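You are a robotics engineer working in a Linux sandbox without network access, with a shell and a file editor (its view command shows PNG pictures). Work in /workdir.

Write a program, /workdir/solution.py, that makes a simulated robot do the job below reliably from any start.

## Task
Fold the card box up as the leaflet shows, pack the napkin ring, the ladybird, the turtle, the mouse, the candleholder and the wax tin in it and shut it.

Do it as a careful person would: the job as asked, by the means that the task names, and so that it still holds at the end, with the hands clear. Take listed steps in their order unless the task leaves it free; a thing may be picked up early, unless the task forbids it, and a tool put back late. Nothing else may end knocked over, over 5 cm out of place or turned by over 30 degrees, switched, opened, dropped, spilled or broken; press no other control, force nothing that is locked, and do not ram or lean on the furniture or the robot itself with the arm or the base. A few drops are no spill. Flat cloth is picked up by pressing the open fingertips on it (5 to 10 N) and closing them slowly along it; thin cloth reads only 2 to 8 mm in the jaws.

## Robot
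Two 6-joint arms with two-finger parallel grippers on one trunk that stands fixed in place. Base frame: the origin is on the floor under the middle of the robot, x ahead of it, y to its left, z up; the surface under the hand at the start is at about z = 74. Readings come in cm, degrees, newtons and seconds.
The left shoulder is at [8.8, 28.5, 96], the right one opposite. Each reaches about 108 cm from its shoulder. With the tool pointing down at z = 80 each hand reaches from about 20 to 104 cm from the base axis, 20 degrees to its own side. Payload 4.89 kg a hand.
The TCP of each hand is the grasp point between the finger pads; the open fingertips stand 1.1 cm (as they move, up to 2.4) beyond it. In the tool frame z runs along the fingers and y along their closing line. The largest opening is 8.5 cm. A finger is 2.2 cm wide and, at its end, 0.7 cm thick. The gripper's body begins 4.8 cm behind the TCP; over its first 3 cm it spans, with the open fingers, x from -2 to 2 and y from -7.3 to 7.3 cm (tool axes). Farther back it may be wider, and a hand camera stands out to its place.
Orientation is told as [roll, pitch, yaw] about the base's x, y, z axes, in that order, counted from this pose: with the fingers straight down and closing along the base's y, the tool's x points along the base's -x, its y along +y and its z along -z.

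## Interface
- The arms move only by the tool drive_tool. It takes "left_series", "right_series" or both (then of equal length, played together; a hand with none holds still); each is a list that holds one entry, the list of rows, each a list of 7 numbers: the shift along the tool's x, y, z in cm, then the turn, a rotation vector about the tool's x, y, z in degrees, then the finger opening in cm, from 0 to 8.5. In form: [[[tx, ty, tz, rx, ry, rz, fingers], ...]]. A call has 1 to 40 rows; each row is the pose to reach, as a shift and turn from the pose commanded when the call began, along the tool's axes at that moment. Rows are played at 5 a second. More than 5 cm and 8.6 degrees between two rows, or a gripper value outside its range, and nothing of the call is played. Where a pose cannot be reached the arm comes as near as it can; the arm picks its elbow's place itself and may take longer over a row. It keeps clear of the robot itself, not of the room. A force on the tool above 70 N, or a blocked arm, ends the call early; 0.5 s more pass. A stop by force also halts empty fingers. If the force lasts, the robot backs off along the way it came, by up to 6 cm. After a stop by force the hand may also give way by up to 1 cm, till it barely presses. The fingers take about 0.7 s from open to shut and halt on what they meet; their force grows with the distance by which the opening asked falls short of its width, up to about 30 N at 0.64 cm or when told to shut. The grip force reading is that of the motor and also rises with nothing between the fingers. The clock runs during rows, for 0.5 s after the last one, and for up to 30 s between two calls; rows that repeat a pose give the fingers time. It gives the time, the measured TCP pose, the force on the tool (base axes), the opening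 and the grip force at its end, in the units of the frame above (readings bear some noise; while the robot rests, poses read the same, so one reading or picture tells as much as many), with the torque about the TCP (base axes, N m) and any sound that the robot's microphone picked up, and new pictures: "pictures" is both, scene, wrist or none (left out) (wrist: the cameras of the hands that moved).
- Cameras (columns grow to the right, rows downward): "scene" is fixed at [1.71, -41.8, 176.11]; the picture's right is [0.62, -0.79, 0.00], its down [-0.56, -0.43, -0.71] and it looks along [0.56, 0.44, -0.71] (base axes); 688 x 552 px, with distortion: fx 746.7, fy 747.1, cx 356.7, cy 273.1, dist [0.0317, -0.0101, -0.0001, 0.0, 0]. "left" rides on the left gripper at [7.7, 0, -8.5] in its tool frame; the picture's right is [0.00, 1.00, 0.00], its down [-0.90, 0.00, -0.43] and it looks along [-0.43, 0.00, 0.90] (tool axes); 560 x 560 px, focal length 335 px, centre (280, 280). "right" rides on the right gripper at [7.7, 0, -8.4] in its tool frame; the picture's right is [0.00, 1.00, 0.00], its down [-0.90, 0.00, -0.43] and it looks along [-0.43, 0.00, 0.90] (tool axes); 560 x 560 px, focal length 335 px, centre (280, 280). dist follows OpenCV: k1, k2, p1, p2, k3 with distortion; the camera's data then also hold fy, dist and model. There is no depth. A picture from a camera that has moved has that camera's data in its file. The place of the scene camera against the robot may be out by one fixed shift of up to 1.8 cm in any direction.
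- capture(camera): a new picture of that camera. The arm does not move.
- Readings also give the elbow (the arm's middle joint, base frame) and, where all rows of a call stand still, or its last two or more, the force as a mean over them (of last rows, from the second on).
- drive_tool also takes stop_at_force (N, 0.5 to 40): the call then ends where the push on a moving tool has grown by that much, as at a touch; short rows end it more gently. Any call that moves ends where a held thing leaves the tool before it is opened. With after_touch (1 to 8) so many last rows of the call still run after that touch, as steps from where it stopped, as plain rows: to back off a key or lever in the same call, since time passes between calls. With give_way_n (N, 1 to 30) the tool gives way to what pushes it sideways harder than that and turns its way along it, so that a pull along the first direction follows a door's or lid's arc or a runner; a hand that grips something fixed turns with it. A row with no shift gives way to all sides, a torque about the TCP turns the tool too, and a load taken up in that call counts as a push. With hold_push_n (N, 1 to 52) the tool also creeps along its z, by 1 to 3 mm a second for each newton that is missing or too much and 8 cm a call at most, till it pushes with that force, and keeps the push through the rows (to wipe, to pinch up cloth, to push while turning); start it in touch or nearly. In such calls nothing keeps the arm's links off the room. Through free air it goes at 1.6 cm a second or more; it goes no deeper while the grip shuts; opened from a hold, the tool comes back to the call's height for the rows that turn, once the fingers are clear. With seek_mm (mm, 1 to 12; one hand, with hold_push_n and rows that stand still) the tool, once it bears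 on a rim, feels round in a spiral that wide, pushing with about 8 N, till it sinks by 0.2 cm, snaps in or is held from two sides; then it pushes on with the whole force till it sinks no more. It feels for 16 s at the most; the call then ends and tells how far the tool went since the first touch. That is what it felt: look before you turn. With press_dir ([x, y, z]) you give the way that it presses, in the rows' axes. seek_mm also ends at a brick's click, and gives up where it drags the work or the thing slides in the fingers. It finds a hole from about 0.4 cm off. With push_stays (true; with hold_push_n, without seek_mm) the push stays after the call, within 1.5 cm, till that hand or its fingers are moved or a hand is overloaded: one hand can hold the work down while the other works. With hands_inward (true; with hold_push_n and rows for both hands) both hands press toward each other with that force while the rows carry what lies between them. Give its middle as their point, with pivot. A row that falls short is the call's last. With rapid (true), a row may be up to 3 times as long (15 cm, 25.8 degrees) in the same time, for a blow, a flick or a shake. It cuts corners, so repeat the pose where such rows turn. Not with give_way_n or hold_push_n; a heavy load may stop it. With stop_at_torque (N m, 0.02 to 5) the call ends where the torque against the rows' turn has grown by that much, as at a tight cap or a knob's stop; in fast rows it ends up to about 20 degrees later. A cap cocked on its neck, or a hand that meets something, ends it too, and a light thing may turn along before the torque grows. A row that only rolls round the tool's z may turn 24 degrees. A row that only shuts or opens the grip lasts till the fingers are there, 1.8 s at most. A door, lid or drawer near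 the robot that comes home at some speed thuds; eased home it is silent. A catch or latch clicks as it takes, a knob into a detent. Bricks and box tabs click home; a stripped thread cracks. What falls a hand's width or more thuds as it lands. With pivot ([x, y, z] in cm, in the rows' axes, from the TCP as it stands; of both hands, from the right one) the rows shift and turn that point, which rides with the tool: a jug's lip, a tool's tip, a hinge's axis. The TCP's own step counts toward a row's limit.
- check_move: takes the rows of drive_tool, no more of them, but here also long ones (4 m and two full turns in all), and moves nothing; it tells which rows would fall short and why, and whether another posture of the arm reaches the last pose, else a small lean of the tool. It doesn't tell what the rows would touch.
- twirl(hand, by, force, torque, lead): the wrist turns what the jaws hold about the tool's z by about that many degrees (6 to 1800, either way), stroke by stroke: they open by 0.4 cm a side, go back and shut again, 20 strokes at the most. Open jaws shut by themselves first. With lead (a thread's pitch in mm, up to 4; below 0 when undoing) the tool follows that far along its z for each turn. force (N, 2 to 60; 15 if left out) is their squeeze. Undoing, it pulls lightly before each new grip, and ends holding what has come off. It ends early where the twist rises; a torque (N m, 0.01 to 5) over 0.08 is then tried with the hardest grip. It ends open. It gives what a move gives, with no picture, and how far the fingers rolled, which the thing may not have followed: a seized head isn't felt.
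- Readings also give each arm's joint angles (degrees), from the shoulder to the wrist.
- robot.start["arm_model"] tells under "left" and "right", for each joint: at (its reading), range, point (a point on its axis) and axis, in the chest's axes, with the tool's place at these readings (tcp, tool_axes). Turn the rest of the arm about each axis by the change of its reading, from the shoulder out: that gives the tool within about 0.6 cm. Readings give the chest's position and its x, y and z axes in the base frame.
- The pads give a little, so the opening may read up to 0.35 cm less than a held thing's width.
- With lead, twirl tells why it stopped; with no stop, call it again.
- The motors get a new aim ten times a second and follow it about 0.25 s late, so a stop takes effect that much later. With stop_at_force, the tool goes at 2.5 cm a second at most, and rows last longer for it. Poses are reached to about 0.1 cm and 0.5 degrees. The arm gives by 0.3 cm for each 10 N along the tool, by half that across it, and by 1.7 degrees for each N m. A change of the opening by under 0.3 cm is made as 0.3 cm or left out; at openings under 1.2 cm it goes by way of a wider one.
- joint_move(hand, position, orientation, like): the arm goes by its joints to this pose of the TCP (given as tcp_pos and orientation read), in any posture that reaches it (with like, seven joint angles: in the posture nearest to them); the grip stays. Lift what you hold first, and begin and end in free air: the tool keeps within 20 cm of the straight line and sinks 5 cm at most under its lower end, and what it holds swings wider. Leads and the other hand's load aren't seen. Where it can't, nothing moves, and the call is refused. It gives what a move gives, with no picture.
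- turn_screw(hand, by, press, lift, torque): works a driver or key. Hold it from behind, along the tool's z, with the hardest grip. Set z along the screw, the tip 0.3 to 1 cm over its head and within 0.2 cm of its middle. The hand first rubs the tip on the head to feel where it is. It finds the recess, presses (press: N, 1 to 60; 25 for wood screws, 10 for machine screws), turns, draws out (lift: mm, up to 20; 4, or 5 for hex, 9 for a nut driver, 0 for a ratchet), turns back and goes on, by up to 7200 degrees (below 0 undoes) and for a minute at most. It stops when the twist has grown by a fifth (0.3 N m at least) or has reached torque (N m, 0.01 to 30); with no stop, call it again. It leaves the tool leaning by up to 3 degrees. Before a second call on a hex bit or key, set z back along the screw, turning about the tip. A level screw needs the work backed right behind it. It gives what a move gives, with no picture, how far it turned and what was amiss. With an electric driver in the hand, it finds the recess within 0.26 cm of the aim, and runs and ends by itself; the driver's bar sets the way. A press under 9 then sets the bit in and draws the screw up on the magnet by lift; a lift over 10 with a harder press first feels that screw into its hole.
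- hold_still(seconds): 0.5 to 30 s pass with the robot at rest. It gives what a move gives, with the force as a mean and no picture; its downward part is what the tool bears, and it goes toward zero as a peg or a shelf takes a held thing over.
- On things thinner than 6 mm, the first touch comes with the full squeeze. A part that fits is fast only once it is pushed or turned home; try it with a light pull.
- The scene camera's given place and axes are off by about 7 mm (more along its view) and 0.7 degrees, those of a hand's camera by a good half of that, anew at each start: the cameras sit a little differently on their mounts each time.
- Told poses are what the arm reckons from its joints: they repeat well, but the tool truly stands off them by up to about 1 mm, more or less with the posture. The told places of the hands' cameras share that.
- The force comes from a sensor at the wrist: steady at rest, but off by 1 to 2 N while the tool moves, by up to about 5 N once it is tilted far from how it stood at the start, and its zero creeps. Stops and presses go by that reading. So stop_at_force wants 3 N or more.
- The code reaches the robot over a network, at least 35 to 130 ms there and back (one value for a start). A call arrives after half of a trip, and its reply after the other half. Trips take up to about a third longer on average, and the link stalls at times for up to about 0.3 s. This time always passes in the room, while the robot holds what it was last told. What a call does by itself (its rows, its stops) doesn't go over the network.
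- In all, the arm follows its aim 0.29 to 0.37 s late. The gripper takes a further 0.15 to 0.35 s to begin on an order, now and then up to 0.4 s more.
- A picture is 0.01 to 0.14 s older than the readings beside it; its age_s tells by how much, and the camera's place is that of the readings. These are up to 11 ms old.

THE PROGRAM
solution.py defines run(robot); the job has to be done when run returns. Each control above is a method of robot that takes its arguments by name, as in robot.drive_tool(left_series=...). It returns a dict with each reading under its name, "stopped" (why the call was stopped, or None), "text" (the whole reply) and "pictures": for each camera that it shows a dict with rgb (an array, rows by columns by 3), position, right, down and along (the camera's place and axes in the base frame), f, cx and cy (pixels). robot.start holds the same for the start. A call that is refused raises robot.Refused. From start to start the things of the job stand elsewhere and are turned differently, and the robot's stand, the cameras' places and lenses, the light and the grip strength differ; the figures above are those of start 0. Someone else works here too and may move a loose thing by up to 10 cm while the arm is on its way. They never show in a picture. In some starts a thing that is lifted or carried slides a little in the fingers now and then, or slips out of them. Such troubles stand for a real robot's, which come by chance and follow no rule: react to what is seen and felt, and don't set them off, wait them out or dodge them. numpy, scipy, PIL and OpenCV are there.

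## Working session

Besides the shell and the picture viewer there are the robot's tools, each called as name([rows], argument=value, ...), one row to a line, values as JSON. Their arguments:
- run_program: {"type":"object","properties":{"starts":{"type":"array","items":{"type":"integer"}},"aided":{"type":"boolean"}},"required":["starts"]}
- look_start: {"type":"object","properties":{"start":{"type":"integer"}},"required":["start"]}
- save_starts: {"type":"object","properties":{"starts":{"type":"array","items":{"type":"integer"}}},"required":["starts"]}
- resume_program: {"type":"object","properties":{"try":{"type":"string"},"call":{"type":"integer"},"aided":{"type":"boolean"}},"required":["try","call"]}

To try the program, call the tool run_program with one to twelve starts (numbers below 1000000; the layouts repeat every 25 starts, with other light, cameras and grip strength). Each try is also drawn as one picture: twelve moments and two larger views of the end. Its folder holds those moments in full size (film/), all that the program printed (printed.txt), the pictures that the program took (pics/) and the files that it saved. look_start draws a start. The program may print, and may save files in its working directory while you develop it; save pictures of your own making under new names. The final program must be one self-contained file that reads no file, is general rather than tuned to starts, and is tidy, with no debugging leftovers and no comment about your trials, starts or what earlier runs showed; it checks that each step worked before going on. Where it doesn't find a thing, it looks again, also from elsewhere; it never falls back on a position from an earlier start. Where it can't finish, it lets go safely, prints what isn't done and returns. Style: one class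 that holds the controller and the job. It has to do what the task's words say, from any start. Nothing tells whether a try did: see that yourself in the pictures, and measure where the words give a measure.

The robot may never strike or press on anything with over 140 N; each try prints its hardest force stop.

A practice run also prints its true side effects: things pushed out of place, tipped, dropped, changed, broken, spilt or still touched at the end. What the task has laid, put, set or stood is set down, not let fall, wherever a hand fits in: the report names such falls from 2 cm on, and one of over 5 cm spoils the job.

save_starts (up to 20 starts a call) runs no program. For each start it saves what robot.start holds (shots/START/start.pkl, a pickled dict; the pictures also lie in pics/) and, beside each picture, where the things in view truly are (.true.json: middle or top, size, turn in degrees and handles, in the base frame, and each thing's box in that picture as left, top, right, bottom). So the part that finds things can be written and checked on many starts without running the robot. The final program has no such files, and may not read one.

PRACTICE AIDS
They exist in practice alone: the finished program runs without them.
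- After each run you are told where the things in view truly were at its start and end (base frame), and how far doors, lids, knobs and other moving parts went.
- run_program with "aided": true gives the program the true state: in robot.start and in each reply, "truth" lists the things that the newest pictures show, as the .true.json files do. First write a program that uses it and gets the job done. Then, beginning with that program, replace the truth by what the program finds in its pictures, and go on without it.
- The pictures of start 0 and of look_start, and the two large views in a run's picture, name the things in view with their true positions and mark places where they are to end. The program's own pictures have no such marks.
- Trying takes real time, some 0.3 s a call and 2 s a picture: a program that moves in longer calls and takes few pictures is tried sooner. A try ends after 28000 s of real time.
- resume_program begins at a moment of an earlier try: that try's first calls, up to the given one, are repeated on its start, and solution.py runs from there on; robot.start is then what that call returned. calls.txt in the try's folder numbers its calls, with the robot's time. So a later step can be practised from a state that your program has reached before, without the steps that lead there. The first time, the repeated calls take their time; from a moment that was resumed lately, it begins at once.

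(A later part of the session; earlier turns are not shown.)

```bash
cd /workdir && cat src/e_fold.py src/g_job.py
```

```text
    # ------------------------------------------------------------------ folding

    def brace(self, u, v, against=(0, 0)):
        """The right hand holds the box down, leaning out of the left hand's way."""
        self.hold("right", self.at(u, v, CARD, 0, 35, -90), against=against)

    def lift_edge(self, hand, hinge, out, length, yaw, top, push=15.0):
        """Starts a flat flap rising: the back of the shut fingers takes its cut edge up by friction.

        Where the flap stands out over the table's edge, the fingers lean to get under it.
        """
        hinge, out = np.array(hinge, float), np.array(out, float)
        overhangs = self.inside_table(to_world(self.box, hinge + out * length)) < 0
        lean, level, down = (25, -0.3, 0) if overhangs else (-2, 0, 5)
        axes = np.array([self.along(*out, 0), UP, self.along(-out[1], out[0], 0)])

        def spot(r, z):
            return self.at(*(hinge + out * r), z, yaw, lean, bearing(out), across=-0.65 * np.sign(out @ unit(yaw + 90)))

        def felt():
            return axes @ self.force(hand)

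        def yielded(pose, load):
            return shifted(pose, self.give(hand, np.array(load) @ axes))

        self.travel(hand, spot(length + 0.9, 0.8), 7)
        self.tare(hand)
        bearing_on = yielded(spot(length - 0.15, level), (-push, -down, 0))
        self.go(hand, spot(length + 0.8, level - 0.1), spot(length + 0.2, level - 0.1), bearing_on, step=0.3)
        for _ in range(5):
            miss = (felt() - (push, down, 0)) * (1, not overhangs, 1)
            if abs(miss[0]) < 2.5 and -3 < miss[1] < 4 and abs(miss[2]) < 2:
                break
            self.go(hand, *[yielded(self.aim[hand], miss)] * 2)
        if felt()[0] < 0.4 * push:  # the flap is already off the table
            self.go(hand, spot(length + 1.6, 0.1), spot(length + 1.6, 2), step=1)
            return
        touching = yielded(self.aim[hand], felt())

        def arc(angle, radius):
            radial, back = unit(angle), unit(angle - 90)
            place = radius * radial + 0.15 * back - [length, -0.15]
            return yielded(shifted(touching, place @ axes[:2]), (*-(push * radial + min(angle / 3, 5) * back), 0))

        self.go(hand, arc(0, length))
        radius, marks = length, (0, 8, 16, 26, 37, top)
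        for start, end in zip(marks, marks[1:]):
            self.go(hand, *[arc(angle, radius) for angle in np.linspace(start, end, 7)[1:]])
            pushed = felt()[:2] @ unit(end)
            if pushed < 3:
                break
            radius += np.clip((pushed - push) / 30, -0.1, 0.05)
        self.go(hand, spot(length + 0.2, length * np.sin(np.radians(end))), spot(length + 1.6, 2), step=1)
        if end < 37:
            raise RuntimeError("the flap slipped off the fingers")

    def crease(self, hand, hinge, out, length, yaw, top):
        """Takes a started flap over to the angle top and holds it there; it springs back to about 0.58 of it."""
        hinge, out = np.array(hinge, float), np.array(out, float)

        def spot(r, z):
            return self.at(*(hinge + out * r), z, yaw)

        def arc(angle):
            radial, back = unit(angle), unit(angle - 90)
            if angle <= 90:
                r, z = length * radial + 0.15 * back + [0, 0.15]
                return spot(r + np.interp(angle, [20, 60], [0.9, 1.0]),
                            max(0.15, z - np.interp(angle, [20, 60], [1.5, 1.9])))
            depth = length - np.interp(angle, [90, 130], [1.9, 0.9])
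            return spot(*(depth * radial + max(0, 0.75 * back[0] - back[1]) * back + [0.45, 0.15]))

        self.go(hand, spot(length + 1.9, 2), spot(length + 1.9, 0.15), step=2)
        self.go(hand, *map(arc, np.arange(20, top, 4)), arc(top), step=0.5)
        self.wait(4)
        self.go(hand, *map(arc, np.linspace(top, 80, 6)), spot(2.5, length + 3))

    def fold_flap(self, name, spot, hold, top, rest):
        """Stands a side, a wing or the lid's flap up with the left hand, working at spot on its hinge."""
        _, _, out, corners = PANELS[name]
        length = max(np.subtract(corners, spot) @ out) - 0.02
        yaw = -90 if out[0] else 0
        look = partial(self.inspect, "left", 0, min(spot[1], 21) + 3.5, -90)
        self.brace(*hold, against=np.multiply(out, -5))
        look({name: self.fold[name]} if self.fold[name] > 5 else None)
        self.lift_edge("left", spot, out, length, yaw, 48 if length > 4.5 else 56)
        self.fold[name] = 25.0
        self.crease("left", spot, out, length, yaw, top)
        self.fold[name] = rest
        ears = {name.replace("side", end): -30 for end in ("front ear", "back ear") if "side" in name}
        self.fold.update(ears)
        look({name: rest, **ears})
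        if self.fold[name] < rest - 9:
            raise RuntimeError(f"the {name} stands at only {self.fold[name]:.0f} degrees")

    def swing_ear(self, hand, name):
        """Pushes an ear round into the box with the side of the shut fingers."""
        su, sv = SIDES[name.split()[0]], PANELS[name][2][1]
        hinge = np.array([9.15 * su, 8.32 * sv])
        lean = self.leaned(hand, self.at(*(hinge + [4.2 * su, 3 * sv]), 7))[4:6]
        axes = spin(-UP * self.box[2]) @ attitude(posed(UP, self.box[2], lean))
        corners = np.array([(x * a, y * b, -back) for a in (-1, 1) for b in (-1, 1) for x, y, back in (
            (1.1, 0.65, 0), (1.1, 0.65, 3.6), (0.75, 1.3, 1), (0.75, 1.3, 3.6))]) @ axes[:2].T

        def arc(angle, z=1.0):
            c, s = unit(angle)
            radial, normal = np.array([-su * s, sv * c]), np.array([su * c, sv * s])
            centre = hinge + 3.4 * radial + (0.15 + max(-corners @ normal)) * normal
            return posed(np.r_[to_world(self.box, centre), self.table + z], self.box[2], lean)

        self.travel(hand, arc(-58), 7)
        self.go(hand, *map(arc, np.linspace(-58, 157, 20)), *[arc(157)] * 16)
        self.go(hand, *map(arc, np.linspace(157, 65, 6)), arc(65, 7))
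        self.fold[name] = 88.0

    def fold_ears(self, end):
        """Folds both back ears with the left hand or both front ears with the right."""
        names = [f"{side} {end} ear" for side in SIDES]
        if end == "back":
            hand, look = "left", partial(self.inspect, "left", 0, 6, -90)
            self.brace(0, -5)
        else:
            hand, look = "right", partial(self.inspect, "right", 3, -9, 0)
            self.hold_for_front()
        look({name: self.fold[name] for name in names})
        for name in names:
            if self.fold[name] < 65:
                self.swing_ear(hand, name)
        look({name: self.fold[name] for name in names})
        if min(self.fold[name] for name in names) < 65:
            raise RuntimeError(f"a {end} ear still stands out")

    def hold_for_front(self):
        self.travel("right", self.leaned("right", self.at(0, -17, 14)))
        self.hold("left", self.at(0, 5, CARD, -90, 20, 90, jaw=2), against=(0, -5))

    def fold_front(self):
        """Raises the front wall, rolls the inner wall over the ears and squeezes its tabs into their slots."""
        look = partial(self.inspect, "right", 3, -11, 0)
        self.hold_for_front()
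        look()
        self.lift_edge("right", (0, -13.7), (0, -1), 5.2, 0, 55, 14)
        self.fold.update(rim=14.0, inner=2.0)
        look()

        def pusher(v, z, jaw=0):
            return self.at(0, v - 8.65, z, 0, 2, 90, jaw, jaw / 2 + 0.65)

        self.travel("right", pusher(-11.4, 2.5), 7)
        self.go("right", pusher(-11.4, 0.15), step=1)
        self.tare("right")
        for v in np.arange(-10.6, -9, 0.2):
            self.go("right", pusher(v, 0.15), step=0.3)
            if self.force("right") @ self.along(0, -1, 0) > 4:
                break
        else:
            raise RuntimeError("the front wall's edge is not felt")
        rising = [(v + 9.88 - r * c, max(0.1, 0.15 + r * s - below)) for (c, s), r, below in (
            (unit(20), 9.75, 1.6), (unit(30), 9.65, 1.6), (unit(40), 9.6, 1.8), (unit(52), 9.6, 2.1),
            (unit(65), 9.6, 2.3))]
        over = [(-2.2, 7.3), (0, 7.8, 1.5), (2, 7.6, 3), (3.3, 6.8, 4.6), (4.2, 5.2, 4.6)]
        self.go("right", *[pusher(*mark) for mark in rising + over], step=0.4)

        # The outer finger backs the front wall while the inner one rolls the inner wall down.
        for angle, down, outer in ((10, 7, -9.3), (25, 9, -9.0), (40, 9, -8.85), (52, 8, -8.85),
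                                   (62, 6, -8.85), (70, 2, -8.85)):
            c, s = unit(angle)
            inner = -7.96 + 4 * c + 0.15 * s
            pose = self.at(0, (inner + outer) / 2, 4.97 - 4 * s + 0.15 * c, jaw=inner - outer)
            self.go("right", shifted(pose, -self.give("right", UP * down)), step=0.3)
        self.sounds = ""
        for light in (0.8, 0.9, 0.7, 0.8, 0.6):
            for jaw, z in ((1.8, 1.0), (1.3, 1.3), (0, 1.5), (light, 1.5), (light, 0.8)):
                self.go("right", *[opened(self.at(0, -8.35, z, jaw=1.2), jaw)] * 3)
            if self.sounds.count("click") >= 2:
                break
        clicks = self.sounds.count("click")
        self.grip("right", 3)
        self.go("right", self.at(0, -8.35, 8, jaw=3))
        self.fold.update(front=90.0, rim=82.0, inner=97.0)
        self.inspect("right", 3, -3, 0, {"front": 90})
        if self.fold["front"] < 80:
            raise RuntimeError(f"the front wall does not stay up ({clicks} tabs heard)")

    def hold_front_wall(self):
        self.hold("right", self.at(0, -7.9, WALL - 0.15, 0, 40, -90), 15)

    def raise_back(self):
        """Takes the lid by its flap and swings it up about the back wall's hinge, creasing that."""
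        look = partial(self.inspect, "left", 0, 16, -90, height=27)
        self.hold_front_wall()
        look({"back": self.fold["back"]})
        flap = self.fold["flap"]

        def pinch(angle, jaw, off=0.0):
            v, z = to_world((8.65, 0.15, angle), [21.11, 0] + (2.2 + off) * unit(flap))
            return opened(self.at(0, v, z, 0, angle + flap - 90, -90), jaw)

        start = self.fold["back"] + self.fold["lid"]
        if start < 15:
            self.travel("left", pinch(start, 2.5, 5), 12)
            self.go("left", pinch(start, 2.5), step=2)
            self.grip("left", 0)
            self.go("left", *[pinch(angle, 0) for angle in np.linspace(start, 70, 18)])
            self.wait(2)
            self.go("left", *[pinch(angle, 0) for angle in np.linspace(70, 28, 8)])
            self.grip("left", 3)
            self.go("left", pinch(28, 3, 6))
            self.fold["back"] = 22.0
            look({"back": 22})
        if self.fold["back"] + self.fold["lid"] < 15:
            raise RuntimeError("the back wall does not stay up")

    def swing_lid(self):
        """The left hand brings the lid over and backs the back wall; the right tucks the flap in."""
        jaw = 7.0
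        self.hold_front_wall()
        self.inspect("left", 0, 16, -90, height=27)
        flap = self.fold["flap"]

        def under(angle):
            """One finger under the lid; it slides toward the hinge as the hand opens."""
            width = np.interp(angle, [58, 85], [0, jaw])
            back = min(angle - np.interp(angle, [20, 70], [0, 8]), 90)
            reach = np.interp(angle, [55, 98, 140], [13.7, 6.3, 6.6])
            clear = 0.15 + 0.33 * abs(unit(-48) @ unit(angle - 90))
            v, z = [8.65, 0.15] + 4.82 * unit(back) + reach * unit(angle) + clear * unit(angle - 90)
            return self.at(0, v, z, 0, 48, 90, width, -width / 2 - 0.33)

        def astride(angle):
            """One finger on the lid, the other behind the back wall."""
            c, s = unit(angle)
            lean = 180 - angle + np.degrees(np.arcsin((0.15 - 0.15 * s - 0.97 * c) / jaw))
            return self.at(0, 8.8, 4.0, 0, lean, 90, jaw, jaw / 2)

        def tuck(angle, fold, depth=2.8, off=0.0):
            """The right fingertip on the flap's outer face."""
            v, z = ([8.65, 4.97] + 16.29 * unit(angle) + depth * unit(angle + fold)
                    + (0.15 + off) * unit(angle + fold - 90))
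            return self.at(0, v, z, 0, 40, -90, across=0.45)

        self.travel("left", self.at(0, 35, 8, 0, 48, 90), 19)
        self.go("left", self.at(0, 32, 1.5, 0, 48, 90), self.at(0, 26.5, 1.5, 0, 48, 90))
        self.go("left", *map(under, np.linspace(10, 138, 43)[1:]), astride(142), astride(145))
        self.fold.update(back=90.0, lid=55.0)
        self.go("right", shifted(self.aim["right"], UP), self.at(0, -16, 9, 0, 40, -90))
        self.go("left", *map(astride, np.linspace(145, 162, 6)))
        self.go("right", self.at(0, -14, 13, 0, 40, -90), tuck(162, flap, off=1.5))
        self.go("right", *[tuck(162, fold) for fold in np.linspace(flap, 110, 14)])
        for angle, fold, depth in ((165, 107, 2.8), (167, 104, 2.7), (170, 100, 1.9), (173, 97, 1.1)):
            self.play({"left": [astride(angle)], "right": [tuck(angle, fold, depth)]}, step=0.25, swing=1)
        self.go("right", self.at(0, -11, 7, 0, 40, -90), step=1)
        self.go("left", astride(176), astride(179), swing=1)
        self.go("right", self.at(0, -10, 9, 0, 40, -90), self.at(0, -7.2, 7, 0, 40, -90))
        self.go("right", self.at(0, -7.2, 5.0, 0, 40, -90), step=0.2)
        self.go("left", self.at(0, 9.8, 4.5, 0, 15, 90, jaw, jaw / 2), self.at(0, 14, 20, jaw=jaw))
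        self.go("right", shifted(self.aim["right"], UP))
        self.fold.update(back=88.0, lid=92.0, flap=87.0)

    def shut_lid(self):
        if self.fold["back"] + self.fold["lid"] < 175:
            self.swing_lid()
        views = []
        for hand, other, pose in (("left", "right", (0, 4, 24, -90)), ("right", "left", (-7, -3, 18, 0, 30, 180))):
            self.park(other)
            views.append(self.view_from(hand, self.at(*pose, jaw=OPEN)))
        ajar = [(back, lid, 60) for back in (88, 70, 55, 40, 22) for lid in range(0, 80, 11)]
        self.guess_folds(views, ["back", "lid", "flap"], [(88, 92, 87), (88, 84, 87), *ajar])
        self.fit_box(views, unsure=["lid"])
        if self.fold["back"] + self.fold["lid"] < 175:
            raise RuntimeError("the lid does not stay shut")

    # ------------------------------------------------------------------ the job

    def let_go(self):
        """Puts back what is still held and takes both hands up."""
        if self.carried:
            hand, taken = self.carried
            if self.reply[hand + "_width"] > 1.5:
                try:
                    self.carry(hand, taken)
                except RuntimeError:
                    self.release(hand)
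            self.carried = None
        for hand in HANDS:
            if self.reply[hand + "_width"] > 0.15:
                self.grip(hand, self.reply[hand + "_width"] + 0.8)
        for hand in sorted(HANDS, key=lambda hand: self.force(hand)[2]):
            self.go(hand, *self.ascent(hand, 12), step=2)

    def steps(self):
        """The job, in order: what each step does, the stage it belongs to and how it is done."""
        steps = [("find the blank", None, self.calibrate)]
        steps += [(f"stand the {side} side up", "tray",
                   partial(self.fold_flap, side + " side", (9.15 * sign, 2.5), (-2 * sign, -2), 165, 90.0))
                  for side, sign in SIDES.items()]
        steps += [(f"fold the {end} ears in", "tray", partial(self.fold_ears, end)) for end in ("back", "front")]
        steps += [("roll the front wall over", "tray", self.fold_front)]
        steps += [(f"stand the {side} wing up", "lid",
                   partial(self.fold_flap, side + " wing", (8.7 * sign, 23.5), (-2 * sign, 19), 160, 92.0))
                  for side, sign in SIDES.items()]
        # The flap is creased only so far that its spring will hold the lid shut.
        steps += [("stand the lid's flap up", "lid", partial(self.fold_flap, "flap", (0, 29.76), (0, 20), 103, 58.0))]
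        steps += [("raise the back wall", "lid", self.raise_back)]
        steps += [(f"pack the {name}", "lid", partial(self.pack, name)) for name in THINGS]
        return steps + [("check the contents", "lid", self.pack_missing), ("shut the lid", "lid", self.shut_lid)]

    def insist(self, what, stage, action):
        """Does a step, looking again and retrying if it goes wrong. Tells whether it was done."""
        for attempt in range(TRIES):
            try:
                if attempt:
                    self.let_go()
                if stage and (attempt or stage != self.stage):
                    self.take_station(stage)
                action()
                return True
            except (RuntimeError, self.robot.Refused) as trouble:
                print(f"Trying to {what}: {trouble}.")
        return False

    def work(self):
        steps = self.steps()
        while steps and self.insist(*steps[0]):
            steps.pop(0)
        try:
            self.let_go()
            for hand in HANDS:
                self.park(hand)
        except (RuntimeError, self.robot.Refused) as trouble:
            print(f"Taking the hands away: {trouble}.")
        print("Not done: " + "; ".join(step[0] for step in steps) + "." if steps else "The box is packed and shut.")


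def run(robot):
    BoxPacker(robot).work()
```

```bash
cd /workdir && cat src/f_pack.py src/dev.py mk L S
```

```text
    # ------------------------------------------------------------------ handling the things

    def floor_under(self, place):
        """The height over the table of what a thing stands on."""
        return CARD if gap(to_local(self.box, place[:2]), 9.2, 8.7) < 0 else 0.0

    def obstacles(self, name):
        """Plane points of the low things other than this one, and of the box's standing panels."""
        walls = self.box_points()
        low = np.vstack([self.clutter, self.thing_points(self.things.keys() - {name})])
        return low, walls[walls[:, 2] > self.table + 3, :2]

    @staticmethod
    def finger_room(place, jaw, low, walls):
        """The room left round the fingers when they stand at place (x, y, yaw) with this opening."""
        return min(gap(to_local(place, low), 1.1, jaw / 2 + 1.2).min(initial=9),
                   gap(to_local(place, walls), 1.5, jaw / 2 + 2.2).min(initial=9))

    def clear_of_tall(self, pose):
        """Whether the hand's body and camera keep off the table and off the leaflets, which lean away."""
        parts = np.array([(0, 7.3, -5), (0, -7.3, -5), (9.5, 2.5, -8.4), (9.5, -2.5, -8.4), (-5.5, 0, -10)])
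        parts = pose[:3] + parts @ attitude(pose).T - UP * self.table
        feet = parts[:, :2] - np.outer(parts[:, 2], [0.45, 0])
        return parts[:, 2].min() > 5.5 and np.linalg.norm(self.tall[:, None] - feet, axis=2).min(initial=9) > 1.5

    def plan_grasp(self, name, square):
        """The best hand and pose to take a thing, and its width in the jaws; None if there is none.

        A square grasp, as packing needs, is across the thing's width with the right hand upright.
        """
        thing, place = THINGS[name], self.things[name]
        period = {"oval": 180, "hexagon": 60}.get(thing["shape"], 15)
        low, walls = self.obstacles(name)
        options = []
        for hand in ["right"] if square else HANDS:
            for yaw in place[2] + np.arange(-360, 361, 15):
                skew = wrap(yaw - place[2], period)
                span = np.hypot(*(unit(skew)[::-1] * thing["size"]))
                room = self.finger_room(np.r_[place[:2], yaw], span + 0.7, low, walls)
                if room < 0 or (square and abs(skew) > 1):
                    continue
                way = unit(yaw) * np.sign(unit(yaw) @ (self.shoulder(hand)[:2] - place[:2]))
                jaw = min(span + 0.7 + 2 * np.clip(room - 0.3, 0, 0.8), OPEN)
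                for lean in [0] if square else range(0, 46, 3):
                    sine = np.sin(np.radians(lean))
                    tip = np.r_[place[:2] - way * sine, self.table + self.floor_under(place) + 0.45 + 0.8 * sine]
                    pose = opened(posed(tip, yaw, way * lean, span), jaw)
                    if self.reaches(hand, pose, 0.4) and self.clear_of_tall(pose):
                        cost = abs(skew) / 15 + lean / 10 + 4 * max(0, 1.2 - room) + (hand == "left")
                        options.append((cost + abs(yaw - self.aim[hand][3]) / 200, hand, pose, span))
                        break
        return min(options, key=lambda option: option[0])[1:] if options else None

    def pick(self, name, square):
        """Looks at a thing from just over it and takes it. Gives the hand, or None if it can't be taken so."""
        period = {"oval": 180, "hexagon": 60}.get(THINGS[name]["shape"], 1)
        settled = False
        for _ in range(5):
            grasp = self.plan_grasp(name, square)
            if grasp is None:
                return None
            if settled:
                break
            hand, pose, _ = grasp
            other = HANDS[hand == "left"]
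            if np.linalg.norm(self.aim[other][:2] - pose[:2]) < 40:
                self.park(other)
            view = self.view_from(hand, shifted(pose, -11 * attitude(pose)[:, 2]), 11)
            before = self.things[name]
            score, place = self.find(name, view, before, 3.0, self.floor_under(before))
            if score < 0.5:
                raise RuntimeError(f"the {name} is not where it was")
            self.things[name] = place
            settled = np.linalg.norm(place[:2] - before[:2]) < 1 and abs(wrap(place[2] - before[2], period)) < 13
        hand, pose, span = grasp
        self.travel(hand, shifted(pose, -6 * attitude(pose)[:, 2]), 7)
        self.go(hand, self.aim[hand])
        if self.go(hand, pose, step=0.5, guard=6):
            raise RuntimeError(f"the fingers met something on the way to the {name}")
        width = self.grip(hand, 0)
        if abs(width - span) > (1.0 if square else 2.2):
            raise RuntimeError(f"the {name} is not properly in the fingers")
        self.carried = hand, self.aim[hand].copy()
        return hand

    def carry(self, hand, goal):
        """Carries what the hand holds low over the table, higher over walls, and sets it down at the goal."""
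        start, rest = self.aim[hand], self.carried[1][2]
        steps = int(np.linalg.norm(goal[:2] - start[:2]) + abs(goal[3] - start[3]) / 7) + 2
        path = np.linspace(start, goal, steps)
        hurdles = np.vstack([self.box_points() - UP * self.table, np.c_[self.clutter, np.full(len(self.clutter), 4)]])
        tips = np.array([fingertip(pose)[:2] for pose in path])
        near = np.linalg.norm(tips[:, None] - hurdles[:, :2], axis=2) < 5.5
        heights = np.where(near, hurdles[:, 2], 2.1).max(1).clip(2.1) + 1.0
        heights = (heights - 1.5 * np.linalg.norm(tips[:, None] - tips, axis=2)).max(1)
        path[:, 2] = rest + heights
        self.go(hand, *[self.leaned(hand, pose) for pose in path], step=1.5)
        if self.reply[hand + "_width"] < 1.5:
            raise RuntimeError("the thing has slipped out")
        if (self.go(hand, shifted(goal, 1.2 * UP), step=0.5, guard=5)
                or (self.go(hand, shifted(goal, -0.6 * UP), step=0.12, guard=3.5)
                    and self.aim[hand][2] > goal[2] + 1.0)):
            raise RuntimeError("the thing met something on its way down")
        self.release(hand)

    def release(self, hand):
        self.carried = None
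        self.grip(hand, self.reply[hand + "_width"] + 0.75)
        self.go(hand, self.leaned(hand, shifted(self.aim[hand], -7 * attitude(self.aim[hand])[:, 2])), step=2)

    def moved_grasp(self, hand, name, place):
        """The pose that has the held thing at place (x, y, yaw)."""
        pose, was = self.aim[hand], self.things[name]
        turn = place[2] - was[2]
        rise = self.floor_under(place) - self.floor_under(was)
        return np.r_[to_world(place, to_local(was, pose[:2])), pose[2] + rise, pose[3] + turn,
                     to_world((0, 0, turn), pose[4:6]), pose[6]]

    def set_aside(self, name, zones):
        """Moves a thing to a free spot outside the zones where the right hand can take it squarely."""
        spots = self.grid(0, 1.0, (self.outline[:, 0].min(), -50), (95, 10))[..., :2].reshape(-1, 2)
        low, _ = self.obstacles(name)
        margin = np.min([np.linalg.norm(spots[:, None] - low, axis=2).min(1, initial=9) - 5.5,
                         self.inside_table(spots) - 4.5,
                         87 - np.linalg.norm(spots - self.shoulder("right")[:2], axis=1),
                         *[self.zone_gaps(*zone, spots) - 3.8 for zone in zones]], axis=0)
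        spot = spots[np.argmax(np.minimum(margin, 0) - 0.02 * np.linalg.norm(spots - self.things[name][:2], axis=1))]
        hand = self.pick(name, square=False)
        if hand is None:
            raise RuntimeError(f"the {name} can't be taken")
        places = [np.r_[spot, self.things[name][2] + turn] for turn in sorted(range(-90, 91, 15), key=abs)]
        place = next((p for p in places if self.reaches(hand, self.moved_grasp(hand, name, p))), places[0])
        self.carry(hand, self.leaned(hand, self.moved_grasp(hand, name, place)))
        self.things[name] = place

    def choose_slot(self, name):
        """The thing's own place in the box, or the nearest one that the packed things leave free."""
        length, width = THINGS[name]["size"]
        u, v, yaw = THINGS[name]["slot"]
        others = to_local(self.box, self.thing_points([
            other for other, place in self.things.items() if other != name and self.floor_under(place)]))

        def cost(slot):
            half = np.array([length, width] if slot[2] == 0 else [width, length]) / 2
            fingers = np.array([1.5, width / 2 + 2.6] if slot[2] == 0 else [width / 2 + 2.6, 1.5])
            offset = np.abs(np.subtract(slot[:2], (0, 0.2)))
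            local = to_local(slot, others)
            room = min(*([8.1, 7.3] - offset - half), *([9.0, 8.0] - offset - fingers),
                       gap(local, (length - width) / 2, 0).min(initial=9) - width / 2 - 0.2,
                       gap(local, 1.1, width / 2 + 1.3).min(initial=9))
            return 20 * max(0, 0.2 - room) + np.hypot(slot[0] - u, slot[1] - v) + (slot[2] != yaw)

        return min((np.array([u + du, v + dv, turn]) for du in np.arange(-12, 12, 0.3)
                    for dv in np.arange(-9, 9, 0.3) for turn in (0, 90) if max(abs(u + du), abs(v + dv)) < 6.5),
                   key=cost)

    def review_contents(self, names):
        """Looks into the box and notes which of these things lie in it."""
        view = self.inspect("right", 4, 0, 0, height=19)
        for name in names:
            score, place = self.find(name, view, self.box, 8.0, CARD)
            self.packed = [other for other in self.packed if other != name]
            if score > 0.35:
                self.things[name] = place
                self.packed.append(name)

    def pack(self, name):
        self.park("left")
        if name not in self.things:
            raise RuntimeError(f"the {name} is not seen")
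        hand = self.pick(name, square=True)
        if hand is None and not self.floor_under(self.things[name]):
            self.set_aside(name, [(STAGES["lid"]["clear"], [self.box])])
            hand = self.pick(name, square=True)
        if hand:
            slot = self.choose_slot(name)
            yaw = self.box[2] + slot[2]
            turn = wrap(yaw - self.aim[hand][3], 180)
            places = [np.r_[to_world(self.box, slot[:2]), self.things[name][2] + turn + extra]
                      for extra in (0, -180, 180)]
            place = next(p for p in places if abs(self.posture(hand, self.moved_grasp(hand, name, p))[1]) < 165)
            self.carry(hand, self.leaned(hand, self.moved_grasp(hand, name, place)))
            self.things[name] = place
        self.review_contents([*self.packed, name])
        if name not in self.packed:
            raise RuntimeError(f"the {name} is not in the box")


    def pack_missing(self):
        """Makes sure that all things lie in the box, and packs again what does not."""
        self.review_contents(THINGS)
        for name in THINGS:
            if name not in self.packed:
                self.survey()
                self.pack(name)


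# ---- development wrapper
import pickle, builtins, traceback, time as _t
np.set_printoptions(suppress=True, linewidth=220, precision=2)
_L = open('log.txt', 'w')
def print(*a):
    _L.write(' '.join(str(x) for x in a) + '\n'); _L.flush()
class Proxy:
    def __init__(s, r): s.r = r; s.n = 0; s.start = r.start; s.Refused = r.Refused; s.T = {}; s.truth = []; s.maxf = 0; s.note(r.start)
    def note(s, r):
        if r.get('truth'): s.truth = r['truth']
        for t in r.get('truth', []): s.T[t['name']] = t
    def __getattr__(s, k):
        def f(**kw):
            s.n += 1; r = getattr(s.r, k)(**kw); s.note(r)
            if k != 'capture':
                if r['stopped'] and 'stop_at_force' not in kw: print('   STOP', s.n, r['stopped'])
                x = [l for l in r['text'].split('\n') if l and 'joints allow' not in l and 'stops so far' not in l and not l.startswith(('time', 'left_', 'right_', 'chest', 'truth', 'stopped'))]
                if x and not (r['stopped'] and 'stop_at_force' in kw): print('   TEXT', s.n, ' | '.join(x)[:260])
                F = max(np.linalg.norm(r[h + '_force']) for h in HANDS)
                if F > 48: print('   FORCE', s.n, r['left_force'], r['right_force'])
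            return r
        return f
def short(n): return ''.join(w[0] for w in n.split()).upper() if ' ' in n else n
KEYS = ['cast', 'aim', 'zero', 'mount', 'carried', 'table', 'outline', 'clutter', 'tall', 'box', 'fold', 'stage', 'things', 'packed', 'arms']
class Dev(BoxPacker):
    shown = {}
    def tr(s):
        p = s.robot; b = p.T.get('card box')
        if not b: return ''
        a = ' '.join('%s=%.0f' % (short(t['name'][9:]), t['now']) for t in sorted(p.truth, key=lambda t: t['name']) if 'now' in t and abs(t['now'] - s.shown.get(t['name'], 0)) > 0.6)
        s.shown.update({t['name']: t['now'] for t in p.truth if 'now' in t and abs(t['now'] - s.shown.get(t['name'], 0)) > 0.6})
        return 'err %s | %s%s' % (np.r_[to_local(np.r_[b['centre'][:2], b['yaw']], s.box[:2]), s.box[2] - b['yaw']], a, ' TILT %s' % b['tilt'] if b['tilt'] else '')
    def head(s): return '#%d t%.0f' % (s.robot.n, s.reply['time'])
    def sorted_view(s, hand, pic):
        v = BoxPacker.sorted_view(s, hand, pic); v['rgb'] = pic['rgb']; return v
    def fit_box(s, views, *a, **k):
        try: BoxPacker.fit_box(s, views, *a, **k)
        except RuntimeError:
            print('  ', s.head(), 'FIT FAILED', s.box, s.tr())
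            pickle.dump(({k: getattr(s, k) for k in KEYS}, views), open('failfit%d.pkl' % s.robot.n, 'wb')); raise
        if VERBOSE or k.get('table_spread'): print('  ', s.head(), 'fit', s.box, ' '.join('%s=%.0f' % (short(n), s.fold[n]) for n in k.get('unsure', ())), 'z%.2f' % s.table if k.get('table_spread') else '', s.tr())
    def find(s, name, view, near=None, *a):
        sc, p = BoxPacker.find(s, name, view, near, *a); t = s.robot.T.get(name)
        if near is not None and (VERBOSE > 1 or sc < 0.6 or (VERBOSE and name not in s.packed)): print('  ', s.head(), 'find', name, '%.2f' % sc, p, ('err %s %.0f z%.1f tilt %s' % (p[:2] - t['centre'][:2], wrap(p[2] - t['yaw'], 180), t['centre'][2], t['tilt'])) if t else '')
        return sc, p
    def survey(s):
        BoxPacker.survey(s); print('  ', s.head(), 'survey', s.box, 'edge %.1f' % s.outline[:, 0].min(), *['%s(%.0f,%.0f)' % (n[0], *p[:2]) for n, p in s.things.items()])
        pickle.dump({k: getattr(s, k) for k in KEYS}, open('survey%d.pkl' % s.robot.n, 'wb'))
    def drag(s, route):
        print('  ', s.head(), 'drag', route[0], route[len(route) // 2], route[-1], len(route)); BoxPacker.drag(s, route)
    def tow(s, route):
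        print('  ', s.head(), 'tow (drag)', route[0], route[-1], len(route)); BoxPacker.tow(s, route)
    def pick(s, name, square):
        h = BoxPacker.pick(s, name, square)
        if h and (VERBOSE or not square): print('  ', s.head(), 'picked', name, h, 'sq' if square else 'any', s.aim[h], 'w', s.reply[h + '_width'])
        return h
    def release(s, h):
        if VERBOSE: print('  ', s.head(), 'release', np.r_[to_local(s.box, fingertip(s.aim[h])[:2]), s.aim[h][2] - s.carried[1][2]], s.aim[h][3:6], 'w', s.reply[h + '_width'], 'F', s.reply[h + '_force'])
        BoxPacker.release(s, h)
    def drive(s, hands, rows, **o):
        r = BoxPacker.drive(s, hands, rows, **o)
        if (VERBOSE > 2 and (VERBOSE > 3 or min(fingertip(s.aim[h])[2] for h in hands) < s.table + 5.9)) or (r and 'short' in r): print('     ', s.head(), r or '', *['%s%s F%s g%.2f' % (h[0], np.r_[to_local(s.box, fingertip(s.measured(h, 0))[:2]), fingertip(s.measured(h, 0))[2] - s.table], np.round(spin(-UP * s.box[2]) @ s.force(h), 1), s.reply[h + '_width']) for h in hands], s.tr().split('|')[-1])
        return r
    def insist(s, what, stage, action):
        if s.skip and what != s.skip: return True
        s.skip = None
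        if STOP and what.startswith(STOP): s.skip = 'never'; return True
        print(s.head(), what); pickle.dump((what, {k: getattr(s, k) for k in KEYS}), open('state%d.pkl' % s.robot.n, 'wb'))
        return BoxPacker.insist(s, what, stage, action)
def run(robot):
    p = Proxy(robot); t0 = _t.time()
    if RESUME:
        what, st = pickle.load(open('/workdir/runs/%s/state%d.pkl' % RESUME, 'rb')); p.start = dict(robot.start, arm_model=st['arms']); p.n = RESUME[1]
        if 'left_tcp_pos' not in p.start or 'chest position' not in p.start: p.start = dict(robot.hold_still(seconds=0.5), arm_model=st['arms']); p.n += 1
    s = Dev(p); s.skip = None
    if RESUME: s.__dict__.update(st); s.skip = what
    try: s.work()
    except Exception: print(traceback.format_exc())
    print(s.head(), 'real %.0f' % (_t.time() - t0), s.tr())
#!/bin/bash
# ./mk            final program
# ./mk dev VERBOSE STOP [rundir call]
cd /workdir; cat src/[a-g]_*.py > solution.py
if [ "$1" = dev ]; then
  R=None; [ -n "$4" ] && R="('$4', $5)"
  printf "\nVERBOSE = ${2:-0}\nSTOP = \"${3}\"\nRESUME = $R\nTRIES = ${TRIES:-5}\n" >> solution.py; cat src/dev.py >> solution.py
fi
python3 -m py_compile solution.py && wc -l solution.py
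#!/bin/bash
d=$(ls -d /workdir/runs/* | tail -1); echo $d; cat $d/log.txt | cut -c1-${1:-230}
#!/bin/bash
# summary of the last N runs
for d in $(ls -dt /workdir/runs/* | head -${1:-1} | sort); do echo "== $(basename $d)"; grep -E "Trying|drag|any \[|heard|FAILED|FORCE|Error|File|short|Not done|packed and|real|Taking|STOP.*(force|block)" $d/log.txt | grep -v "^      #.*stopped in row" | cut -c1-${2:-170}; done
```

```bash
cd /workdir && ls runs | tail -8; cat runs/045*/log.txt | cut -c1-200 | head -150
```

```text
041_start3
042_start3
043_start3
044_start0
044_start12
044_start16
044_start9
045_start9
#0 t0 find the blank
   #8 t6 fit [81.44 22.46 48.56]  z74.12 err [ 0.   -0.05 -0.44] | 
   #22 t34 fit [81.36 22.54 48.58]  z74.05 err [ 0.01  0.06 -0.42] | 
      #23 t38  l[-0.04  0.09  2.03] F[-0.7 -0.7  0.7] g0.00  
      #24 t42 stopped in row 15 (left hand): the force on the tool changed by as much as was asked; the commanded pose now lies on the row's line, as far along as the tool got l[0.01 0.07 0.21] F[0.4 
   #27 t45 fit [81.36 22.54 48.59]  z73.96 err [ 0.01  0.06 -0.41] | 
#27 t45 stand the near side up
   #35 t53 fit [81.38 22.54 48.61]   err [ 0.02  0.05 -0.39] | 
   #35 t53 survey [81.38 22.54 48.61] edge 58.5 c(96,-4) l(69,-18) n(64,0) t(86,-20) w(87,-29) m(89,-11)
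   #35 t53 drag [81.38 22.54 48.61] [78.92 23.43 38.89] [76.96 24.15 31.11] 10
      #37 t61  l[ 0.03 25.01  0.87] F[0.8 0.4 1.5] g0.00  
      #39 t68  r[ 0.01 -6.88  1.48] F[-0.5 -1.  -1.5] g0.00  
      #40 t70  l[ 0.08 24.97  0.27] F[ 0.4 -2.4 17.6] g0.00  
      #41 t72  r[-0.06 -6.88  0.6 ] F[ 0.1 -0.3 14.8] g0.00  
      #42 t73  l[ 0.07 24.97  0.28] F[ 3.8 -4.4 16.6] g0.00 r[-0.06 -6.88  0.6 ] F[-0.9 -0.2 16.4] g0.00  
      #43 t74  l[ 0.27 25.39  0.25] F[-5.8 -7.8 16.6] g0.00 r[-0.38 -6.62  0.57] F[ 2.8 -3.4 16.1] g0.00  
      #44 t75  l[ 1.88 26.47  0.26] F[-8.4 -3.6 17.1] g0.00 r[-1.29 -5.5   0.59] F[ 3.8 -5.2 15.9] g0.00  
      #45 t76  l[ 3.31 27.13  0.27] F[-7.4 -2.9 14. ] g0.00 r[-2.21 -4.46  0.59] F[ 3.1 -6.2 16.8] g0.00  
      #46 t78  l[ 4.5  27.75  0.28] F[-7.6 -2.7 14. ] g0.00 r[-3.05 -3.28  0.6 ] F[ 3.1 -6.6 16.9] g0.00  
      #47 t79  l[ 5.75 28.25  0.25] F[-7.6 -4.3 14.7] g0.00 r[-3.86 -2.18  0.61] F[ 3.6 -5.6 16.9] g0.00  
      #48 t80  l[ 5.77 28.25  0.25] F[-7.2 -4.2 14.6] g0.00 r[-3.87 -2.16  0.61] F[ 4.7 -4.8 15.8] g0.00  
      #49 t81  l[ 5.77 28.25  0.25] F[-7.1 -4.2 14.7] g0.00 r[-3.87 -2.15  0.61] F[ 4.7 -4.7 15.6] g0.00  
      #50 t82  l[-0.05 25.09  2.93] F[-0.2 -1.1 -1.2] g0.00 r[-0.17 -6.89  3.  ] F[-0.1 -0.7 -0.5] g0.00  
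   #58 t91 fit [78.42 24.06 36.38]   err [0.06 0.04 0.38] | 
   #58 t91 survey [78.42 24.06 36.38] edge 58.5 c(96,-4) l(69,-18) n(64,0) t(86,-20) w(87,-29) m(89,-11)
   #62 t101 find napkin ring 0.92 [64.25  0.4   0.  ] err [-0.05 -0.  ] -57 z75.0 tilt 0
      #65 t107  r[-25.48 -10.59   0.93] F[0.  0.2 1.3] g6.44  
      #66 t109  r[-25.48 -10.59   0.52] F[-0.2  0.3  1.5] g4.16  
   #66 t109 picked napkin ring right any [64.25  0.4  76.59  0.   -0.   -0.    0.  ] w 4.16
      #67 t114  r[-24.1  -29.45   3.56] F[-0.4  0.9  1.2] g4.16  
      #68 t116  r[-24.14 -29.45   1.7 ] F[-0.4  1.2  1. ] g4.16  
      #69 t119 stopped in row 13 (right hand): the force on the tool changed by as much as was asked; the commanded pose now lies on the row's line, as far along as the tool got r[-24.09 -29.46   0.52
   #69 t119 release [-24.09 -29.46   0.06] [ 0.1  0.1 -0.1] w 4.16 F [0.3, -0.4, 0.9]
      #70 t121  r[-24.09 -29.46   0.63] F[-0.1  0.9  1.7] g4.91  
   #79 t130 fit [78.4  24.05 36.38]   err [0.03 0.03 0.38] | 
   #79 t130 survey [78.4  24.05 36.38] edge 58.5 c(96,-4) l(69,-18) n(76,-14) t(86,-20) w(87,-29) m(89,-11)
   #79 t130 drag [78.4  24.05 36.38] [76.29 20.85 28.11] [74.6 18.3 21.5] 10
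      #81 t139  l[-0.   16.05  0.9 ] F[-0.7  0.2 -0.2] g0.00  
      #83 t146  r[-0.07 -7.03  1.25] F[-0.4  0.6  0.3] g0.00  
      #84 t148  l[ 0.01 16.05  0.27] F[ 0.5 -2.4 16. ] g0.00  
      #85 t149  r[-0.08 -7.04  0.46] F[ 2.3 -1.1 16. ] g0.00  
      #86 t150  l[ 0.02 16.05  0.27] F[ 4.3 -3.8 14.9] g0.00 r[-0.08 -7.03  0.46] F[ 2.  -2.6 16.1] g0.00  
      #87 t151  l[-0.22 16.01  0.26] F[ 5.5  1.7 15.6] g0.00 r[-0.82 -7.07  0.47] F[ 7.2 -0.2 17.3] g0.00  
   STOP 88 stopped in row 4 (left hand): the force on the tool passed its limit at 70 N (the readings are from after the stop); the commanded pose is now the measured one
   TEXT 88 stops so far: 1, the hardest at 70 N
      #88 t153 stopped in row 4 (left hand): the force on the tool passed its limit at 70 N (the readings are from after the stop); the commanded pose is now the measured one l[-0.53 15.78  0.29] F[-0
Trying to stand the near side up: stopped in row 4 (left hand): the force on the tool passed its limit at 70 N (the readings are from after the stop); the commanded pose is now the measured one.
   TEXT 89 stops so far: 1, the hardest at 70 N
   TEXT 90 stops so far: 1, the hardest at 70 N
   TEXT 91 stops so far: 1, the hardest at 70 N
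   TEXT 92 stops so far: 1, the hardest at 70 N
   TEXT 93 stops so far: 1, the hardest at 70 N
   TEXT 96 stops so far: 1, the hardest at 70 N
   #98 t164 fit [78.07 23.54 35.69]   err [-0.    0.05 -0.31] | 
   #98 t164 survey [78.07 23.54 35.69] edge 58.5 c(96,-4) l(69,-18) n(76,-14) t(86,-20) w(87,-29) m(89,-11)
   #98 t164 drag [78.07 23.54 35.69] [76.03 20.46 27.58] [74.4  18.   21.09] 10
   TEXT 99 stops so far: 1, the hardest at 70 N
   TEXT 100 stops so far: 1, the hardest at 70 N
      #100 t174  l[-0.01 20.02  0.9 ] F[ 0.7 -0.5 -0.1] g0.00  
   TEXT 101 stops so far: 1, the hardest at 70 N
   TEXT 102 stops so far: 1, the hardest at 70 N
      #102 t180  r[ 0.04 -6.92  1.15] F[0.1 0.1 0.8] g0.00  
   TEXT 103 stops so far: 1, the hardest at 70 N
      #103 t182  l[ 0.01 20.02  0.25] F[ 0.2  1.8 16.9] g0.00  
   TEXT 104 stops so far: 1, the hardest at 70 N
      #104 t184  r[ 0.02 -6.92  0.43] F[ 2.4 -0.9 14.8] g0.00  
   TEXT 105 stops so far: 1, the hardest at 70 N
      #105 t185  l[-0.   20.02  0.25] F[ 1.1  1.5 16.1] g0.00 r[ 0.01 -6.92  0.43] F[ 2.3 -0.7 16.9] g0.00  
   TEXT 106 stops so far: 1, the hardest at 70 N
      #106 t186  l[-0.07 19.92  0.26] F[ 1.1  6.2 17.2] g0.00 r[-0.68 -7.05  0.42] F[ 8.   0.7 16.9] g0.00  
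   TEXT 107 stops so far: 1, the hardest at 70 N
      #107 t187  l[-0.39 19.18  0.27] F[ 1.3  7.7 16.9] g0.00 r[-2.65 -7.68  0.43] F[ 7.4  0.7 18. ] g0.00  
   TEXT 108 stops so far: 1, the hardest at 70 N
      #108 t189  l[-0.63 18.53  0.28] F[ 1.2  7.6 17. ] g0.00 r[-4.42 -8.16  0.42] F[ 7.1  0.6 17.4] g0.00  
   TEXT 109 stops so far: 1, the hardest at 70 N
      #109 t190  l[-0.92 17.77  0.26] F[-0.2  8.4 16.5] g0.00 r[-6.13 -8.57  0.43] F[ 8.1  0.1 18.3] g0.00  
   TEXT 110 stops so far: 1, the hardest at 70 N
      #110 t192  l[-1.14 16.94  0.28] F[ 0.5  6.4 16.7] g0.00 r[-7.95 -9.01  0.42] F[ 7.9  1.4 16.9] g0.00  
   TEXT 111 stops so far: 1, the hardest at 70 N
      #111 t193  l[-1.14 16.94  0.28] F[ 1.7  4.1 14.5] g0.00 r[-7.96 -9.01  0.42] F[ 5.5  2.1 17.8] g0.00  
   TEXT 112 stops so far: 1, the hardest at 70 N
      #112 t194  l[-1.14 16.93  0.28] F[ 1.2  1.6 16.3] g0.00 r[-7.96 -9.01  0.42] F[ 5.3  2.2 17.7] g0.00  
   TEXT 113 stops so far: 1, the hardest at 70 N
      #113 t195  l[ 0.03 19.98  2.93] F[ 0.4  0.5 -0.6] g0.00 r[-0.05 -6.82  2.93] F[ 0.7 -0.5 -0.8] g0.00  
   TEXT 114 stops so far: 1, the hardest at 70 N
   TEXT 115 stops so far: 1, the hardest at 70 N
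   TEXT 116 stops so far: 1, the hardest at 70 N
   TEXT 119 stops so far: 1, the hardest at 70 N
   #121 t204 FIT FAILED [74.4  18.   21.09] err [-2.79 -0.56 -6.91] | 
   #121 t204 fit [76.57 19.84 28.5 ]   err [-0.01  0.05  0.5 ] | 
   #121 t204 survey [76.57 19.84 28.5 ] edge 58.5 c(96,-4) l(69,-18) n(76,-14) t(86,-20) w(87,-29) m(89,-11)
   #121 t204 drag [76.57 19.84 28.5 ] [74.37 16.94 20.12] [72.61 14.63 13.41] 10
   TEXT 122 stops so far: 1, the hardest at 70 N
   TEXT 123 stops so far: 1, the hardest at 70 N
      #123 t213  l[ 0.01 25.04  0.85] F[-0.8  0.1  0.4] g0.00  
   TEXT 124 stops so far: 1, the hardest at 70 N
   TEXT 125 stops so far: 1, the hardest at 70 N
      #125 t220  r[ 0.   -6.92  0.91] F[-0.1 -0.3  0. ] g0.00  
   TEXT 126 stops so far: 1, the hardest at 70 N
      #126 t222  l[ 0.02 25.01  0.25] F[ 1.2  0.7 17.6] g0.00  
   TEXT 127 stops so far: 1, the hardest at 70 N
      #127 t223  r[ 0.02 -6.93  0.29] F[ 1.6  0.2 17. ] g0.00  
   TEXT 128 stops so far: 1, the hardest at 70 N
      #128 t224  l[ 0.02 25.    0.26] F[ 4.8  0.4 16.7] g0.00 r[ 0.02 -6.93  0.29] F[ 1.1  0.2 17. ] g0.00  
   TEXT 129 stops so far: 1, the hardest at 70 N
      #129 t225  l[-0.11 24.88  0.27] F[ 1.2  5.1 17.9] g0.00 r[-0.68 -7.15  0.3 ] F[ 8.   2.5 17.5] g0.00  
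   TEXT 130 stops so far: 1, the hardest at 70 N
      #130 t227  l[ 0.05 24.1   0.27] F[-2.3  8.9 17. ] g0.00 r[-2.6  -7.81  0.3 ] F[ 7.7  1.  18.7] g0.00  
   TEXT 131 stops so far: 1, the hardest at 70 N
      #131 t228  l[ 0.3  23.23  0.28] F[-1.3  6.4 15. ] g0.00 r[-4.38 -8.3   0.29] F[ 7.3  1.9 18. ] g0.00  
   TEXT 132 stops so far: 1, the hardest at 70 N
      #132 t229  l[ 0.38 22.39  0.27] F[-0.6  6.6 15.3] g0.00 r[-6.05 -8.85  0.29] F[ 7.7  2.4 18.6] g0.00  
   TEXT 133 stops so far: 1, the hardest at 70 N
      #133 t231  l[ 0.49 21.52  0.27] F[-0.1  7.1 13.7] g0.00 r[-7.75 -9.36  0.29] F[ 7.7  1.5 18.5] g0.00  
   TEXT 134 stops so far: 1, the hardest at 70 N
      #134 t232  l[ 0.48 21.51  0.27] F[-0.1  6.9 13.8] g0.00 r[-7.75 -9.36  0.29] F[ 7.6  1.1 18.7] g0.00  
   TEXT 135 stops so far: 1, the hardest at 70 N
      #135 t233  l[ 0.48 21.51  0.27] F[-0.7  7.1 14.3] g0.00 r[-7.76 -9.36  0.29] F[ 7.5  1.2 18.9] g0.00  
   TEXT 136 stops so far: 1, the hardest at 70 N
      #136 t234  l[-0.09 25.1   2.94] F[ 0.1 -0.2 -0.6] g0.00 r[ 0.   -6.84  2.88] F[ 0.2 -0.3 -0.4] g0.00  
   TEXT 137 stops so far: 1, the hardest at 70 N
   TEXT 138 stops so far: 1, the hardest at 70 N
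   TEXT 139 stops so far: 1, the hardest at 70 N
   TEXT 142 stops so far: 1, the hardest at 70 N
   #144 t242 FIT FAILED [72.61 14.63 13.41] err [-2.5  -0.76 -6.59] | 
   #144 t242 fit [74.72 16.21 20.01]   err [0.02 0.   0.01] | 
   #144 t242 survey [74.72 16.21 20.01] edge 58.5 c(96,-4) l(69,-18) n(76,-14) t(86,-20) w(87,-29) m(89,-11)
   #144 t242 drag [74.72 16.21 20.01] [72.38 13.62 11.67] [70.51 11.55  5.  ] 10
   TEXT 145 stops so far: 1, the hardest at 70 N
   TEXT 146 stops so far: 1, the hardest at 70 N
      #146 t252  l[ 0.04 25.04  0.88] F[-0.1 -0.2 -0.5] g0.00  
   TEXT 147 stops so far: 1, the hardest at 70 N
   TEXT 148 stops so far: 1, the hardest at 70 N
      #148 t258  r[ 0.01 -6.9   0.88] F[ 0.6 -0.   0.1] g0.00  
   TEXT 149 stops so far: 1, the hardest at 70 N
      #149 t260  l[ 0.03 25.05  0.28] F[ 0.8  1.1 18. ] g0.00  
   TEXT 150 stops so far: 1, the hardest at 70 N
      #150 t262  r[-0.06 -6.93  0.26] F[ 0.4  0.4 17.5] g0.00  
   TEXT 151 stops so far: 1, the hardest at 70 N
      #151 t262  l[ 0.02 25.05  0.28] F[ 1.7  0.9 17. ] g0.00 r[-0.06 -6.93  0.26] F[ 0.3  0.4 17.7] g0.00  
   TEXT 152 stops so far: 1, the hardest at 70 N
      #152 t264  l[ 0.   24.88  0.26] F[-0.5  5.5 19.1] g0.00 r[-0.64 -7.16  0.28] F[ 6.9  3.  15.5] g0.00  
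   TEXT 153 stops so far: 1, the hardest at 70 N
      #153 t265  l[ 0.18 24.08  0.26] F[-1.1  7.5 16. ] g0.00 r[-2.42 -7.91  0.29] F[ 7.2  2.  18. ] g0.00  
   TEXT 154 stops so far: 1, the hardest at 70 N
      #154 t266  l[ 0.44 23.17  0.28] F[-2.2  8.7 17.2] g0.00 r[-4.15 -8.46  0.26] F[ 6.3  0.8 17.2] g0.00  
   TEXT 155 stops so far: 1, the hardest at 70 N
      #155 t268  l[ 0.69 22.19  0.26] F[-3.   7.  15.6] g0.00 r[-5.7  -9.    0.28] F[ 7.2  1.5 18.3] g0.00  
   TEXT 156 stops so far: 1, the hardest at 70 N
      #156 t269  l[ 0.86 21.29  0.28] F[-1.1  7.5 16.1] g0.00 r[-7.28 -9.54  0.29] F[ 6.5  2.6 19.5] g0.00  
```

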